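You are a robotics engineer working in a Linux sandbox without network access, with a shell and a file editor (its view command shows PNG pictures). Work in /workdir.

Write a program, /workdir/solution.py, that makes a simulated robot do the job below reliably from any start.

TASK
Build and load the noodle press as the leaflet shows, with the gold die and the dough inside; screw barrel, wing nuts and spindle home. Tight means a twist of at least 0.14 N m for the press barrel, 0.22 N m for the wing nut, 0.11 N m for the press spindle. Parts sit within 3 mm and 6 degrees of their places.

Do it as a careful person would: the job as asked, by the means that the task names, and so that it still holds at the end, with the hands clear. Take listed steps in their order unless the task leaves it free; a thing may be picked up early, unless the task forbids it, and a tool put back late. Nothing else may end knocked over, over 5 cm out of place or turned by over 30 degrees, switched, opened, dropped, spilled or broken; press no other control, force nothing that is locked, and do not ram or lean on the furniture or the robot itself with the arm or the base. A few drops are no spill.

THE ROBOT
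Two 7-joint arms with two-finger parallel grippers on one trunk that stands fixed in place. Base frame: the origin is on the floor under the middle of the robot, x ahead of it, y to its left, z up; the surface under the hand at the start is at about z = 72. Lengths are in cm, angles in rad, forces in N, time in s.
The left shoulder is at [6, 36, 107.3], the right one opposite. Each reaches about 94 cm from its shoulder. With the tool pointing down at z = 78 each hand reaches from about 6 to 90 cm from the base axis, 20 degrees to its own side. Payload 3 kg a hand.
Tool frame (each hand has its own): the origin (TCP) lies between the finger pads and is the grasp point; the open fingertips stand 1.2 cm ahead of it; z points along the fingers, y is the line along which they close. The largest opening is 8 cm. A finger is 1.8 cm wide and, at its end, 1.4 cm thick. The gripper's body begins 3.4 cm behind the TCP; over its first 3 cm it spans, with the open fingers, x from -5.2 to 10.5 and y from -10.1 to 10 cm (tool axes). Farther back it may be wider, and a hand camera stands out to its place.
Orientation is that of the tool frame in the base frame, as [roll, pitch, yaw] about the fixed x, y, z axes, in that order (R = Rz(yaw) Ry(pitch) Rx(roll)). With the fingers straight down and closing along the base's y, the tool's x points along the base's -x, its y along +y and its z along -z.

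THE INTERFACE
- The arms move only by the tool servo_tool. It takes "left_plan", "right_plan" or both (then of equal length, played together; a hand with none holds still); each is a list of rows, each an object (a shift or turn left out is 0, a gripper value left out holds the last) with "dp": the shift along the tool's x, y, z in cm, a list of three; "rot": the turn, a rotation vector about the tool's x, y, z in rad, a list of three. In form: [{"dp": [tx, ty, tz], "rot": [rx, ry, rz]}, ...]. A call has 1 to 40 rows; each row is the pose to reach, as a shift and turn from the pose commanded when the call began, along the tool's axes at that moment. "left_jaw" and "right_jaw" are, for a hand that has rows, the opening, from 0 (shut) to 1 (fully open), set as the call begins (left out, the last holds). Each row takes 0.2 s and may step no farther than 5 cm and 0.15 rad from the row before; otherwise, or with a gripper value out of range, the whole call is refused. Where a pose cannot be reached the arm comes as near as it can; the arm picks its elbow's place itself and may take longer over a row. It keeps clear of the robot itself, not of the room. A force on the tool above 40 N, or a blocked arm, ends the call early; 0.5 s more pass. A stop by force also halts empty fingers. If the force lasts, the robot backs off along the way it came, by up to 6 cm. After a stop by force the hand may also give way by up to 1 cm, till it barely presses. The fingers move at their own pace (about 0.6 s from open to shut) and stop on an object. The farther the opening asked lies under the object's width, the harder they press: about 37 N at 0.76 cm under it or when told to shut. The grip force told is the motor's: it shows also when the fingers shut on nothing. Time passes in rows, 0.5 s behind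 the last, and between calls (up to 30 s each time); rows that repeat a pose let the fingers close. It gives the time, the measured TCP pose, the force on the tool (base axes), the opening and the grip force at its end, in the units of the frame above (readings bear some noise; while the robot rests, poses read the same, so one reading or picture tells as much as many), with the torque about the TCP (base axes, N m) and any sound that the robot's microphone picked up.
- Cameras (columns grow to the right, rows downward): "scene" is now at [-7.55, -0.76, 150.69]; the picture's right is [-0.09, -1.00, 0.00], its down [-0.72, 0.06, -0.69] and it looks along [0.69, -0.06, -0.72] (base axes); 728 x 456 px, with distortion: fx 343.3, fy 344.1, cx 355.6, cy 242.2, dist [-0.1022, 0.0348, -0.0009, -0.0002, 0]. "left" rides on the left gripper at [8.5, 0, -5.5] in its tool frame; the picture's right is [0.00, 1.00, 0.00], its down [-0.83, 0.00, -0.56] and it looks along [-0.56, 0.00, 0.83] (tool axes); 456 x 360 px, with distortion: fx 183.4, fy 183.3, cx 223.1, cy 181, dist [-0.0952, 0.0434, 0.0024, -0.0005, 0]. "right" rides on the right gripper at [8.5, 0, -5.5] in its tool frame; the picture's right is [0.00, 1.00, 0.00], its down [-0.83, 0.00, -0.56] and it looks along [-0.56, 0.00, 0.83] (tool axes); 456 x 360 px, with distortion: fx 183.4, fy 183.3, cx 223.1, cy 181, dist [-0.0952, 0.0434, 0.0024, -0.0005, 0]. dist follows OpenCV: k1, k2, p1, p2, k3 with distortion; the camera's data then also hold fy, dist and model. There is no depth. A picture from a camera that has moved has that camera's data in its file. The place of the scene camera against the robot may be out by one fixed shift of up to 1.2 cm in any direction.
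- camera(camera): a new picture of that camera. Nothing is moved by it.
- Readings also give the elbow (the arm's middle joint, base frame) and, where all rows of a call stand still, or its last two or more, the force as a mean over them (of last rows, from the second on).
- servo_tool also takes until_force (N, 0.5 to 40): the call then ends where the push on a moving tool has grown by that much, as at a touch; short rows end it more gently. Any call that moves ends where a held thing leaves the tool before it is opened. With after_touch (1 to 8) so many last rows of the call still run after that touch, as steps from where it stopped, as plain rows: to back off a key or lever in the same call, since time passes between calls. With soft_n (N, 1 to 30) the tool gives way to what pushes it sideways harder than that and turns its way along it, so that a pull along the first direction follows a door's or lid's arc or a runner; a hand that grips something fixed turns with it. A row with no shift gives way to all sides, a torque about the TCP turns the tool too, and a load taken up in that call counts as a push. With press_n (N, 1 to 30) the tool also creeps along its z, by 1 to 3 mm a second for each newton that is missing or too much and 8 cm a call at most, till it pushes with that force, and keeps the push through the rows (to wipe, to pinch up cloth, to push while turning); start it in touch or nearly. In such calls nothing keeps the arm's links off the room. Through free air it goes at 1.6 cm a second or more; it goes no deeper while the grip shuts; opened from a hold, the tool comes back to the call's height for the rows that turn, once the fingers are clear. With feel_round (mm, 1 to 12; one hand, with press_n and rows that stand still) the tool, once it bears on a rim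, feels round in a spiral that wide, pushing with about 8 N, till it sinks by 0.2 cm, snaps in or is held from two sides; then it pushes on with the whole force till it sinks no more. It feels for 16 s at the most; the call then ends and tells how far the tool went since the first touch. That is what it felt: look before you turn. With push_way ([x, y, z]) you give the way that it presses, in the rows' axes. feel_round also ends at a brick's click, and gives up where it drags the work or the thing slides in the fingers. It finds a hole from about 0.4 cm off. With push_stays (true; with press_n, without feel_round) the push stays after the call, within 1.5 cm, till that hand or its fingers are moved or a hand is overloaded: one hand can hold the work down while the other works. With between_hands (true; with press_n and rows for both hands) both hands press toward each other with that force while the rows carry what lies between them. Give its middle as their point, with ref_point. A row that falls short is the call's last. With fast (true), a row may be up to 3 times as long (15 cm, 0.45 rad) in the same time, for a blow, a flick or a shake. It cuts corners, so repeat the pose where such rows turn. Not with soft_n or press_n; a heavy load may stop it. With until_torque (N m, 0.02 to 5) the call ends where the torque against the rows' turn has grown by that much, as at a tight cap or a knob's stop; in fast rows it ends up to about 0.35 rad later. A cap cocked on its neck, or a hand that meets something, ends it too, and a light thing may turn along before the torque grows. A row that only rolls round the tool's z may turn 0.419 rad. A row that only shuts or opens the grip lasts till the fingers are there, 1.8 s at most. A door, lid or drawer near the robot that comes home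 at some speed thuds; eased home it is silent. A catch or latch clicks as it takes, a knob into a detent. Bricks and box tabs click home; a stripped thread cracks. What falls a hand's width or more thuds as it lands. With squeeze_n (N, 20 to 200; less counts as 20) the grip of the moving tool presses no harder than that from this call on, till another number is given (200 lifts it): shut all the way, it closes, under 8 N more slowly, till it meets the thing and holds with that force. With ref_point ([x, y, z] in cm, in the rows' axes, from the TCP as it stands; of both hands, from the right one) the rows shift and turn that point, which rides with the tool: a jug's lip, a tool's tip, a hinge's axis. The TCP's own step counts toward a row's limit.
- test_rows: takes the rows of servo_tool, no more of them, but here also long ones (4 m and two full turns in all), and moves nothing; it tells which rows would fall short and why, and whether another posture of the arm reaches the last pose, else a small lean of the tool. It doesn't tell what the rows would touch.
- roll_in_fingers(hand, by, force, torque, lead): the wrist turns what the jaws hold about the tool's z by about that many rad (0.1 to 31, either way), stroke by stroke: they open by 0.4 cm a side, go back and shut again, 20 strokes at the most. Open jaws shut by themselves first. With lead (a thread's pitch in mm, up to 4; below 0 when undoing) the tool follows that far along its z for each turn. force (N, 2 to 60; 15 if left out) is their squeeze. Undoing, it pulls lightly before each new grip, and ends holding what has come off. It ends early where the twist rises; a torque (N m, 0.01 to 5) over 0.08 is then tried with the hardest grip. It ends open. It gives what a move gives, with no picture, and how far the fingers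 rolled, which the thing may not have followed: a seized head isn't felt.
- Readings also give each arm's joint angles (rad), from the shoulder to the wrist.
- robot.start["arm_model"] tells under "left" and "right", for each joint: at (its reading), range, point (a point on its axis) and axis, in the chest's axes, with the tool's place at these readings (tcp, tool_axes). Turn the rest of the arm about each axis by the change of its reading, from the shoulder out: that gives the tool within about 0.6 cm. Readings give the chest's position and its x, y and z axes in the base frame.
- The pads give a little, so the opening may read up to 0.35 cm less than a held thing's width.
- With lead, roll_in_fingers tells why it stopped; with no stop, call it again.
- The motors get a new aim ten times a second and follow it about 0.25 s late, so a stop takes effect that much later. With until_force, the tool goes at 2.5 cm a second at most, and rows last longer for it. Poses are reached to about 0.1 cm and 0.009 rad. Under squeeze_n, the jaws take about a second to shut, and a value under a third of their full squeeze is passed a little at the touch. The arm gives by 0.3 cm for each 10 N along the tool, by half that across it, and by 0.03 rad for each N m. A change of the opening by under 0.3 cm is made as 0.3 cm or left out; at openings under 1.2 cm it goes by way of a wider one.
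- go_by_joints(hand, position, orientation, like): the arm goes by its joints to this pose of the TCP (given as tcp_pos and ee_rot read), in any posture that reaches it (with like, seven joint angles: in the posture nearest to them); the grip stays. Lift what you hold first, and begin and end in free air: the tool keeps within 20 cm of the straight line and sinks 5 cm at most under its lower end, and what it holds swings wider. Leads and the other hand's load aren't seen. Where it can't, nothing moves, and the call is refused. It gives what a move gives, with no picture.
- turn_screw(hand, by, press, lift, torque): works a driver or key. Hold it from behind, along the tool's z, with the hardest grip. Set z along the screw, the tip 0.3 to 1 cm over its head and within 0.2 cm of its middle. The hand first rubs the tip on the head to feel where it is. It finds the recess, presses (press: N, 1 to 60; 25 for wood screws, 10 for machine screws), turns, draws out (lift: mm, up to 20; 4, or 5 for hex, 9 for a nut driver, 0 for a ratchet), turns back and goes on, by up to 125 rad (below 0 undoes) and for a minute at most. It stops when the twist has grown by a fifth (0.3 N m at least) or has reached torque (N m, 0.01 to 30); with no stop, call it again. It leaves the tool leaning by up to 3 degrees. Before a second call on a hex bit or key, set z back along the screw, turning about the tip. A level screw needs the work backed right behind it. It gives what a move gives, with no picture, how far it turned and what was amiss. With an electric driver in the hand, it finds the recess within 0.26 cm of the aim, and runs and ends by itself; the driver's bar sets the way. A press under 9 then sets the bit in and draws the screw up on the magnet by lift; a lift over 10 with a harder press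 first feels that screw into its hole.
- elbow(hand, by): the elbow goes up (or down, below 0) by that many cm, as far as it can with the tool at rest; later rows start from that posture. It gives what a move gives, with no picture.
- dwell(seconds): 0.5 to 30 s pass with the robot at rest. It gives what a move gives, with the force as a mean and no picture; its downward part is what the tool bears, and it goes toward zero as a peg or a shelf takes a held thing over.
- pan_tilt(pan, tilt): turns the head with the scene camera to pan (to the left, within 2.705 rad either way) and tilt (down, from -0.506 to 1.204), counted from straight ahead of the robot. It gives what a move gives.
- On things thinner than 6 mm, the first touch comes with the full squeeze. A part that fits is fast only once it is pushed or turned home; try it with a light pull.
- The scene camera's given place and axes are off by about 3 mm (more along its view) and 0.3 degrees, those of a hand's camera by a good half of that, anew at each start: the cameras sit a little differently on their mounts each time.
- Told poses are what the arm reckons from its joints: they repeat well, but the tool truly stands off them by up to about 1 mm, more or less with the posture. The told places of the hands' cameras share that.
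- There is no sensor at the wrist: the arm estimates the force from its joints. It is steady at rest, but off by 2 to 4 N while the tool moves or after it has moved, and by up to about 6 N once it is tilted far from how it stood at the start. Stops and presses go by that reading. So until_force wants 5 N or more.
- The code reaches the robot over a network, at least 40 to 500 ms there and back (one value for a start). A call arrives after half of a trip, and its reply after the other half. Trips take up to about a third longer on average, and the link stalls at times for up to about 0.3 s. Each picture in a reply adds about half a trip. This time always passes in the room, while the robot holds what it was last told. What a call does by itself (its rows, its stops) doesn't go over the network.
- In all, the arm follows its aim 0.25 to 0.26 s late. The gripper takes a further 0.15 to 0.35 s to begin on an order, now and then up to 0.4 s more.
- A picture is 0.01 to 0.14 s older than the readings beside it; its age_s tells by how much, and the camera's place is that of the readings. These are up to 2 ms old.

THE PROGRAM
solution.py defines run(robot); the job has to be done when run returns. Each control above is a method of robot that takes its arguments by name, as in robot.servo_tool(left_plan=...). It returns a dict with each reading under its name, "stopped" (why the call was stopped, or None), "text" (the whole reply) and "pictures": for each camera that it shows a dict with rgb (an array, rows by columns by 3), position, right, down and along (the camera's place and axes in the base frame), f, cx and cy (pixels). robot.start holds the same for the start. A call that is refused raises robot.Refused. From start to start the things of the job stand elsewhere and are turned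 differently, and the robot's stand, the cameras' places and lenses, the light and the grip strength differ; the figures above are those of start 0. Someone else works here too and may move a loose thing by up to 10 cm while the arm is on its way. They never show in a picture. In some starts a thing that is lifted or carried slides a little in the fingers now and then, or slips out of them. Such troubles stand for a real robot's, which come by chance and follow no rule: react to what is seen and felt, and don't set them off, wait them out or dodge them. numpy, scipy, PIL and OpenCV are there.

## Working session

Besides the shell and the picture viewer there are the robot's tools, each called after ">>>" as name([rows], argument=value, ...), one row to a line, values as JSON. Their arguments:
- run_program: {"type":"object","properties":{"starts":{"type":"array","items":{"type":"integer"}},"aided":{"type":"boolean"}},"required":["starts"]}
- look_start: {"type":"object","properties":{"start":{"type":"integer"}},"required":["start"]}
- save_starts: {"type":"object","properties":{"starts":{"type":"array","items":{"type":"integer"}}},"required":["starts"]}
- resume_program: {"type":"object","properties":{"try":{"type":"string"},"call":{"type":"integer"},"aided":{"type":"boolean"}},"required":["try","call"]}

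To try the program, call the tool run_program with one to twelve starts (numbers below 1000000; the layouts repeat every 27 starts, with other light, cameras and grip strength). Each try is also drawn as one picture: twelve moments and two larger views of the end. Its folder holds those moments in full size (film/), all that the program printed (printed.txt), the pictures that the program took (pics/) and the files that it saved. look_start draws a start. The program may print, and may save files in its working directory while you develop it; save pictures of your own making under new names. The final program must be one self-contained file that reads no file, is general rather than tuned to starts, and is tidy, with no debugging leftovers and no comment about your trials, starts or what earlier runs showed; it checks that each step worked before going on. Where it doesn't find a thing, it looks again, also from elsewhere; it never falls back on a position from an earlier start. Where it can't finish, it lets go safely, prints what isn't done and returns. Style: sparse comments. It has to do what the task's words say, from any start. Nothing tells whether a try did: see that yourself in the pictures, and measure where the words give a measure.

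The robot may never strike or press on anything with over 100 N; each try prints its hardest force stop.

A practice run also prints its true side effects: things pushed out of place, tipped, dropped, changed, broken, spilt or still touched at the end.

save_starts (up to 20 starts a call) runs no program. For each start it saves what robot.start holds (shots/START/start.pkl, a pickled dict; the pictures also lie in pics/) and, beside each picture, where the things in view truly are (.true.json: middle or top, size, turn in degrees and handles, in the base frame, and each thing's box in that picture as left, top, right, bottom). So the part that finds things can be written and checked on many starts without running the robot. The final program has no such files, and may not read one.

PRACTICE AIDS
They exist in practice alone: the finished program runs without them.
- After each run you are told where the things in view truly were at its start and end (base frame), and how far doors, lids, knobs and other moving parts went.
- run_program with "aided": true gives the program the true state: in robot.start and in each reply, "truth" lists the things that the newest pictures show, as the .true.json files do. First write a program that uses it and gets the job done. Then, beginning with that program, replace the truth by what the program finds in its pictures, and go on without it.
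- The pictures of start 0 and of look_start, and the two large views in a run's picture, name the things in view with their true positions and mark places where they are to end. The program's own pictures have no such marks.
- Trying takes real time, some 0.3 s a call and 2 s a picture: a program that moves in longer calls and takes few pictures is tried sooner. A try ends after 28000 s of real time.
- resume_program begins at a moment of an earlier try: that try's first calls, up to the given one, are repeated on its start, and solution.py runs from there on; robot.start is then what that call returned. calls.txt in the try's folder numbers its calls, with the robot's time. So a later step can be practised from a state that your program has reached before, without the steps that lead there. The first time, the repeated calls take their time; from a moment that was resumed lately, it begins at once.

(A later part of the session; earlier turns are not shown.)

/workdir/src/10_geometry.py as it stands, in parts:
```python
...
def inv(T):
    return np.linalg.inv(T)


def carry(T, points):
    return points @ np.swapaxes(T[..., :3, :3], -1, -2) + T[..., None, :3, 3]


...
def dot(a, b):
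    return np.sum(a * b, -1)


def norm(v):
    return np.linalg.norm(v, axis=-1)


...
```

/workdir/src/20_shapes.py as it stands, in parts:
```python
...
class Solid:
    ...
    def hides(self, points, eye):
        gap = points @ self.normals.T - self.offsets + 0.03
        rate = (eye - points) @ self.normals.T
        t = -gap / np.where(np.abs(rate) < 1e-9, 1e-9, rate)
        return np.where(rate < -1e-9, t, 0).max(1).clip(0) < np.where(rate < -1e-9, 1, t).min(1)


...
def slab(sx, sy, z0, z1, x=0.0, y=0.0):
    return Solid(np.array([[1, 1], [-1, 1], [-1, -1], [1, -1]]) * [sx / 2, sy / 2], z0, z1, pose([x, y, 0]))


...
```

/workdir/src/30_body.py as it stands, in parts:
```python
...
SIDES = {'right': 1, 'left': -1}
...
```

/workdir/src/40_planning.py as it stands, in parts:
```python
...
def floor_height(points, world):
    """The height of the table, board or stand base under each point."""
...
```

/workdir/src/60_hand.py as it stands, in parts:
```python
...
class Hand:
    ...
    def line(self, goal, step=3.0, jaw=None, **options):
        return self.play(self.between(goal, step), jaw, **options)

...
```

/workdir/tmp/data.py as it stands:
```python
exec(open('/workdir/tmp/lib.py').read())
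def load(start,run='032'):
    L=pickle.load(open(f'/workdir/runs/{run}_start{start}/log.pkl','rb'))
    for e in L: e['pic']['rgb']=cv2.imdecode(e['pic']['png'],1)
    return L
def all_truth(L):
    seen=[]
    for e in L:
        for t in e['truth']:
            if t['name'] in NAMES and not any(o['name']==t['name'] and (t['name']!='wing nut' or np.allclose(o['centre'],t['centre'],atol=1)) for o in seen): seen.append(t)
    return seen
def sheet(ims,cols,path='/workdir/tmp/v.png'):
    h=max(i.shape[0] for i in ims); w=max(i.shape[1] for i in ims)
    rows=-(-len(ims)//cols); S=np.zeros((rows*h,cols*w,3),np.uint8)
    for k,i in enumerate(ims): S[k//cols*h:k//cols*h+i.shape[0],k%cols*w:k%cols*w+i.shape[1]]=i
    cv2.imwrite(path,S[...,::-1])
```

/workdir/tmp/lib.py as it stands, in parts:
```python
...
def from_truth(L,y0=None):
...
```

View /workdir/tmp/v.png

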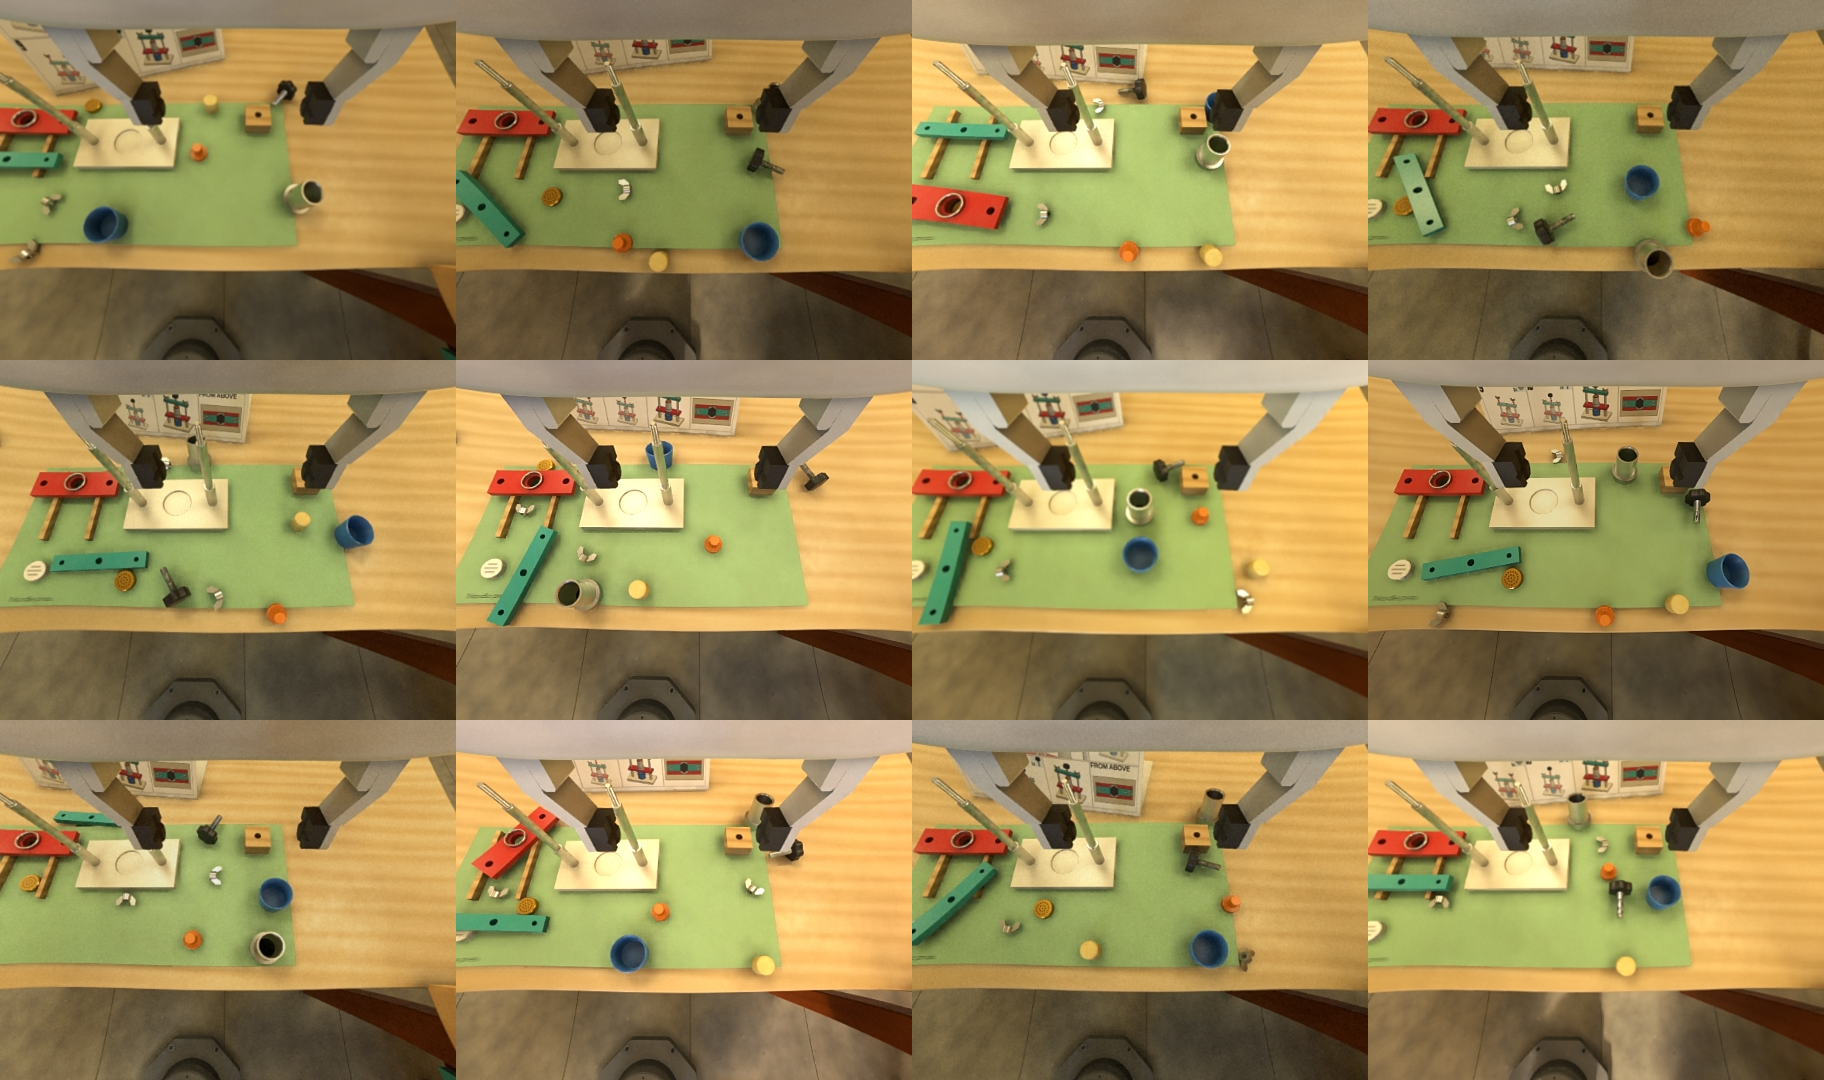

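```bash
cd /workdir; cat > src/50_view.py <<'E'
# ---------------------------------------------------------------- pictures

class View:
    """One picture of a hand's camera."""

    def __init__(self, picture, tool_pose, opening, offset):
        self.picture, self.tool = picture, tool_pose
        self.axes = np.array([picture['right'], picture['down'], picture['along']], float)
        self.eye = np.array(picture['position'], float) + tool_pose[:3, :3] @ offset
        self.opening = opening
        self.rgb = picture['rgb']

    def project(self, points):
        local = (points - self.eye) @ self.axes.T
        depth = np.maximum(local[..., 2], 0.5)
        x, y = local[..., 0] / depth, local[..., 1] / depth
        r2 = np.minimum(x * x + y * y, 4)
        k1, k2, p1, p2, k3 = self.picture['dist']
        radial = 1 + r2 * (k1 + r2 * (k2 + r2 * k3))
        u = (x * radial + 2 * p1 * x * y + p2 * (r2 + 2 * x * x)) * self.picture['f'] + self.picture['cx']
        v = (y * radial + 2 * p2 * x * y + p1 * (r2 + 2 * y * y)) * self.picture['fy'] + self.picture['cy']
        return np.stack([u, v], -1)

    def outline(self, thing):
        """Indexes of the thing's edge points that would show as edges, and which of them are on its silhouette."""
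        shape, eye = thing.shape, carry(inv(thing.T), self.eye[None])[0]
        rays = eye - shape.points
        front1, front2 = dot(shape.faces1, rays) > 0, dot(shape.faces2, rays) > 0
        index = np.flatnonzero((front1 != front2) | shape.sharp & front1)
        for solid in shape.solids:
            index = index[~solid.hides(shape.points[index], eye)]
        return index, (front1 != front2)[index]


E
cat >> tmp/data.py <<'E'
def view_of(e,off=np.zeros(3)): return View(e['pic'],e['T'],e['opening'],off)
def crop(v,things,centre=None,half=None,size=300,draw=True,col=(255,0,255)):
    t=things[0]
    c=v.project((t.p if centre is None else centre)[None])[0]
    if half is None: half=np.abs(v.project(carry(t.T,t.shape.corners))-c).max()*1.25+3
    k=size/2/half
    M=np.array([[-k,0,size/2+k*c[0]],[0,-k,size/2+k*c[1]]])
    im=cv2.warpAffine(v.rgb,M,(size,size),flags=cv2.INTER_CUBIC)
    if draw:
      for t in things:
        i,sil=v.outline(t); P=carry(t.T,t.shape.points[i]); uv=v.project(P)@M[:,:2].T+M[:,2]
        for q in uv: cv2.circle(im,(int(q[0]*16),int(q[1]*16)),14,col,-1,cv2.LINE_AA,4)
    return im
E
cat > tmp/t.py <<'E'
exec(open('/workdir/tmp/data.py').read())
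ims=[]
for kind in sys.argv[1:]:
  n=0
  for s in (28,29,32,34,35,36,37,38):
    L=load(s); W=from_truth(all_truth(L))
    for e in L:
        if e['tag'][0]==kind and e['tag'][2]==5 and n<6:
            t=min([t for t in W if t.kind==kind],key=lambda t:norm(t.p-e['tag'][1]))
            ims.append(crop(view_of(e),[t],draw=False)); n+=1
sheet(ims,6)
E
python3 tmp/t.py nut spindle barrel piston
```

```text
(no output)
```

View /workdir/tmp/v.png

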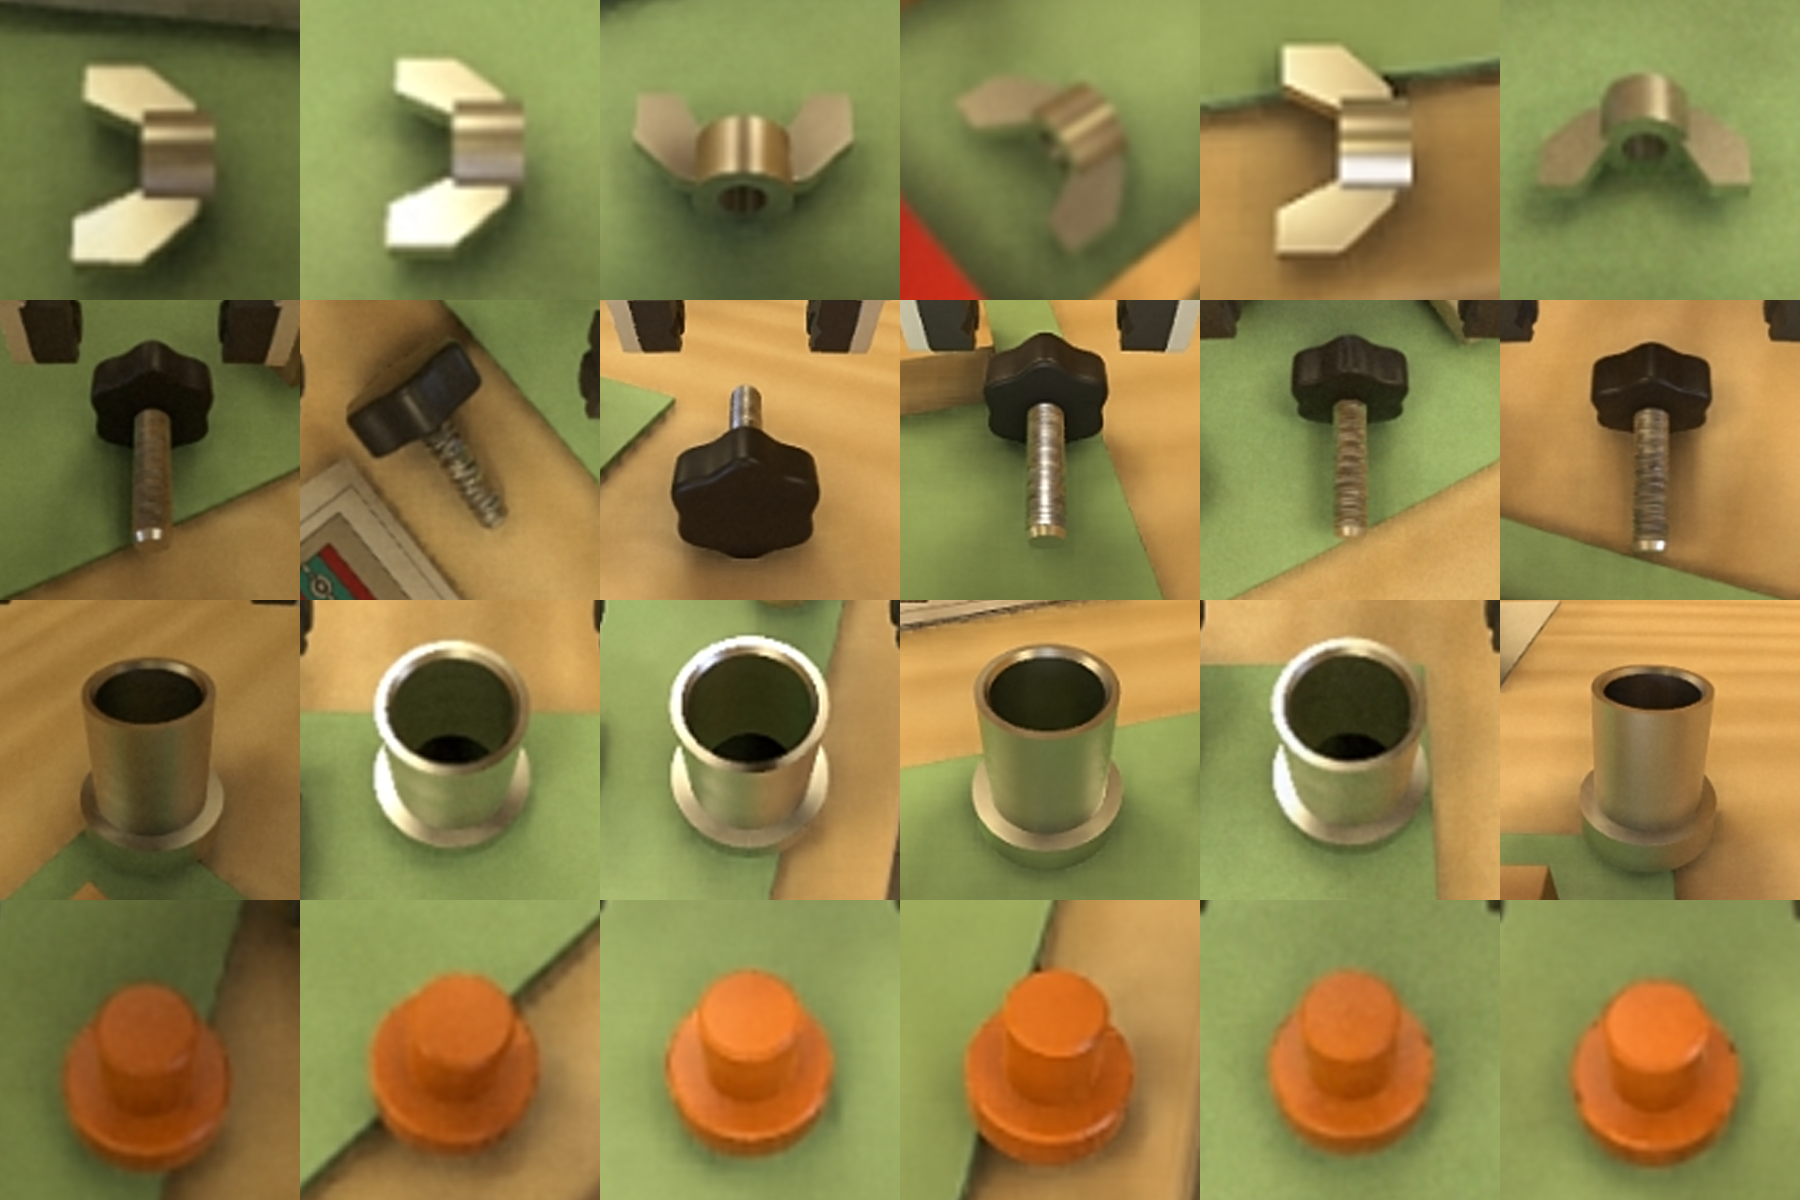

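```bash
cd /workdir; cat > tmp/t.py <<'E'
exec(open('/workdir/tmp/data.py').read())
ims=[]
L=load(32)
print([(t['name'],t['size']) for t in all_truth(L)])
def draw(e,size=900,half=130):
    v=view_of(e); o=e['opening']
    c=v.project(e['T'][None,:3,3])[0]+[0,20]; k=size/2/half
    M=np.array([[-k,0,size/2+k*c[0]],[0,-k,size/3+k*c[1]]])
    im=cv2.warpAffine(v.rgb,M,(size,size*2//3),flags=cv2.INTER_CUBIC)
    im=(255*(im/255.)**0.7).astype(np.uint8)
    for s in (1,):
        sl=slab(1.8,1.4,-1.2,1.2,0,s*(o/2+0.7))
        for a,b,*_ in sl.edges:
            q=v.project(carry(e['T'],np.array([a,b])))@M[:,:2].T+M[:,2]
            cv2.line(im,tuple((q[0]*16).astype(int)),tuple((q[1]*16).astype(int)),(255,0,255),1,cv2.LINE_AA,4)
    cv2.putText(im,'%.2f'%o,(5,25),0,0.8,(255,0,0),2)
    return im
es=[L[6]]+[e for e in L if e['tag'][0] in('piston','dough') and e['tag'][2]==5]+[load(34)[6]]
sheet([draw(e) for e in es],2)
E
python3 tmp/t.py
```

```text
[('press bridge', [17.6, 5.8, 1.6]), ('round-hole die', [3.6, 3.6, 1.0]), ('noodle cup', [5.8, 5.5, 3.6]), ('noodle dough roll', [3.0, 2.9, 3.2]), ('piston', [3.2, 3.2, 3.0]), ('press yoke', [17.6, 3.0, 1.2]), ('press barrel', [5.3, 5.3, 5.8]), ('wing nut', [3.8, 1.7, 2.1]), ('wing nut', [3.8, 1.7, 2.1]), ('press spindle', [4.5, 3.9, 6.3]), ('ribbon die', [3.6, 3.6, 1.0]), ('press stand', [20.0, 11.0, 18.3]), ('noodle press kit board', [64.0, 30.0, 3.4])]
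```

View /workdir/tmp/v.png

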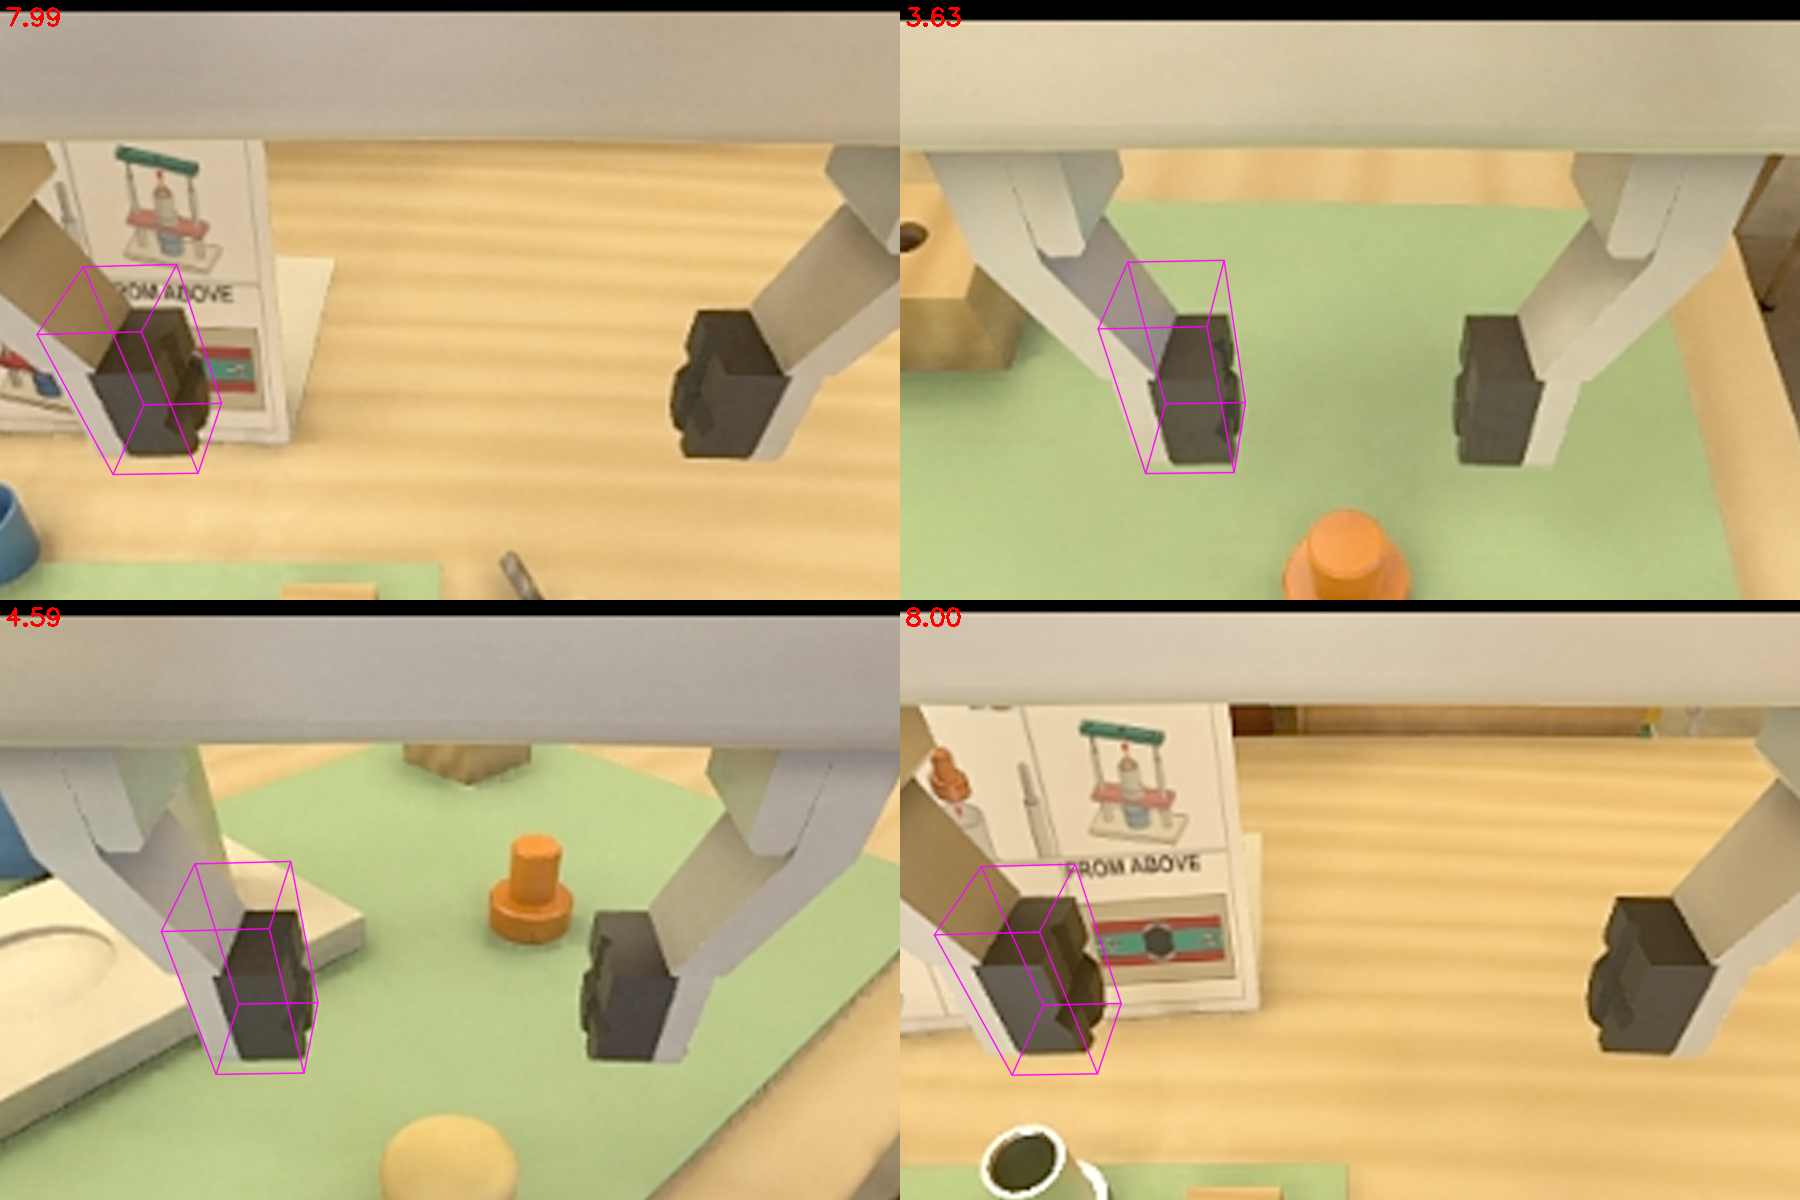

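```bash
cd /workdir; cat > tmp/t.py <<'E'
exec(open('/workdir/tmp/data.py').read())
rng=np.random.default_rng(0)
S={}
def samp(v,P,W,me):
    ok=np.ones(len(P),bool)
    for t in W:
        if t is me or t.kind=='board': continue
        Ti=inv(t.T); lp=carry(Ti,P); le=carry(Ti,v.eye[None])[0]
        for so in t.shape.solids: ok&=~so.hides(lp,le)
    uv=v.project(P); ok&=(uv[:,0]>3)&(uv[:,0]<452)&(uv[:,1]>3)&(uv[:,1]<232)
    return v.rgb[uv[ok,1].round().astype(int),uv[ok,0].round().astype(int)].astype(float)
for s in range(27,39):
    L=load(s); W=from_truth(all_truth(L)); board=W[0]
    G=np.c_[rng.uniform(-31,31,600),rng.uniform(-14,14,600),np.zeros(600)]
    for h in SIDES:
        meds=[np.median(samp(view_of(e),carry(board.T,G),W,board),0) for e in L[:8] if e['hand']==h]
        ref=np.mean(meds,0)
        allm=[np.median(c,0)[1] for e in L if e['hand']==h and len(c:=samp(view_of(e),carry(board.T,G),W,board))>30]
        if s<33: print(s,h,ref.round(),np.array(allm).round())
        for e in L:
            if e['hand']!=h: continue
            v=view_of(e)
            for t in W:
                if t.kind=='board': P=carry(t.T,G[:60])
                else:
                    c=t.shape.solids[0].corners; m=c.mean(0)
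                    P=carry(t.T,m+(c[rng.integers(len(c),size=30)]-m)*rng.uniform(.1,.75,(30,1)))
                if s==33 and t.kind=='dough': continue
                S.setdefault(t.kind,[]).append(samp(v,P,W,t)/ref*[140,160,80])
            P=np.c_[rng.uniform(55,95,80),rng.uniform(-60,30,80),np.full(80,72)]
            P=P[floor_height(P,W)<72.1]
            S.setdefault('wood',[]).append(samp(v,P,W,None)/ref*[140,160,80])
S={k:np.vstack(v) for k,v in S.items()}
pickle.dump(S,open('/tmp/colours.pkl','wb'))
def feat(c):
    l=np.log(c+12); return np.c_[l[:,0]-l[:,1],l[:,1]-l[:,2],l.mean(1)]
ims=[]
for k,c in S.items():
    f=feat(c); print(k,len(c),np.median(f,0).round(2),(np.percentile(f,84,0)-np.percentile(f,16,0)).round(2)/2)
    im=np.full((300,600,3),60,np.uint8)
    for x in(0,):
        cv2.line(im,(130,0),(130,299),(110,110,110)); cv2.line(im,(0,200),(300,200),(110,110,110)); cv2.line(im,(430,0),(430,299),(110,110,110))
    for q,col in zip(f[:6000],c):
        col=tuple(int(x) for x in np.clip(col*1.2+25,0,255))
        cv2.circle(im,(int(130+q[0]*100),int(200-q[1]*120)),1,col,-1); cv2.circle(im,(int(430+q[0]*100),int(300-(q[2]-2.5)*90)),1,col,-1)
    cv2.putText(im,k,(5,20),0,.7,(255,255,255),1); ims.append(im)
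sheet(ims,3)
E
python3 tmp/t.py
```

```text
27 right [138. 153.  83.] [162. 144. 149. 156. 158. 145. 153. 151. 145. 150. 146. 141. 153.]
27 left [157. 167.  88.] [160. 164. 181. 163. 145. 147. 135. 139. 122. 130. 120.]
28 right [116. 127.  66.] [136. 121. 123. 128. 126. 108. 144. 129. 127. 135. 138. 118. 123. 122.
 127. 116.]
28 left [129. 142.  76.] [149. 143. 139. 138. 133. 128. 108. 112.]
29 right [159. 176.  98.] [193. 160. 175. 175. 168. 166. 175. 177. 169. 167. 159. 157. 159. 173.
 148. 140.]
29 left [152. 164.  92.] [166. 166. 167. 158. 140. 139.]
30 right [134. 149.  78.] [149. 143. 149. 155. 154. 142. 143. 160. 147. 144. 140. 136. 135. 122.
 137. 137.]
30 left [117. 134.  72.] [132. 133. 140. 130. 112. 120. 114. 109. 109.  97.]
31 right [142. 161.  91.] [170. 156. 158. 161. 163. 149. 160. 146. 155. 167. 164. 171. 144. 162.
 154. 152. 155. 132.]
31 left [126. 142.  80.] [153. 128. 146. 142. 141. 116.]
32 right [170. 186. 108.] [195. 173. 182. 193. 184. 168. 171. 172. 173. 179. 166. 164. 167. 158.
 169. 169.]
32 left [166. 180. 104.] [196. 168. 184. 171. 171. 155. 168. 175. 163.]
board 5525 [-0.13  0.62  4.87] [0.01 0.02 0.12]
rails 1882 [0.23 0.71 4.82] [0.04  0.085 0.37 ]
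block 3159 [0.24 0.72 4.87] [0.035 0.055 0.33 ]
bridge 2721 [0.91 0.45 4.43] [0.36 0.07 0.39]
die 3808 [0.32 1.2  4.48] [0.11 0.26 0.45]
cup 3748 [-0.32 -0.06  4.06] [0.165 0.105 0.31 ]
dough 3272 [0.17 0.78 4.99] [0.035 0.05  0.205]
piston 4480 [0.61 1.25 4.3 ] [0.07  0.28  0.275]
yoke 3943 [-0.61  0.41  4.64] [0.125 0.02  0.135]
barrel 3586 [0.03 0.53 4.58] [0.09 0.09 0.2 ]
nut 8494 [0.05 0.44 4.83] [0.07  0.135 0.395]
spindle 3649 [0.07 0.4  3.84] [0.075 0.105 0.29 ]
ribbon die 2732 [0.07 0.4  5.19] [0.035 0.045 0.255]
stand 4184 [0.09 0.45 5.19] [0.03  0.025 0.1  ]
wood 2740 [0.2  0.64 4.98] [0.02  0.035 0.1  ]
```

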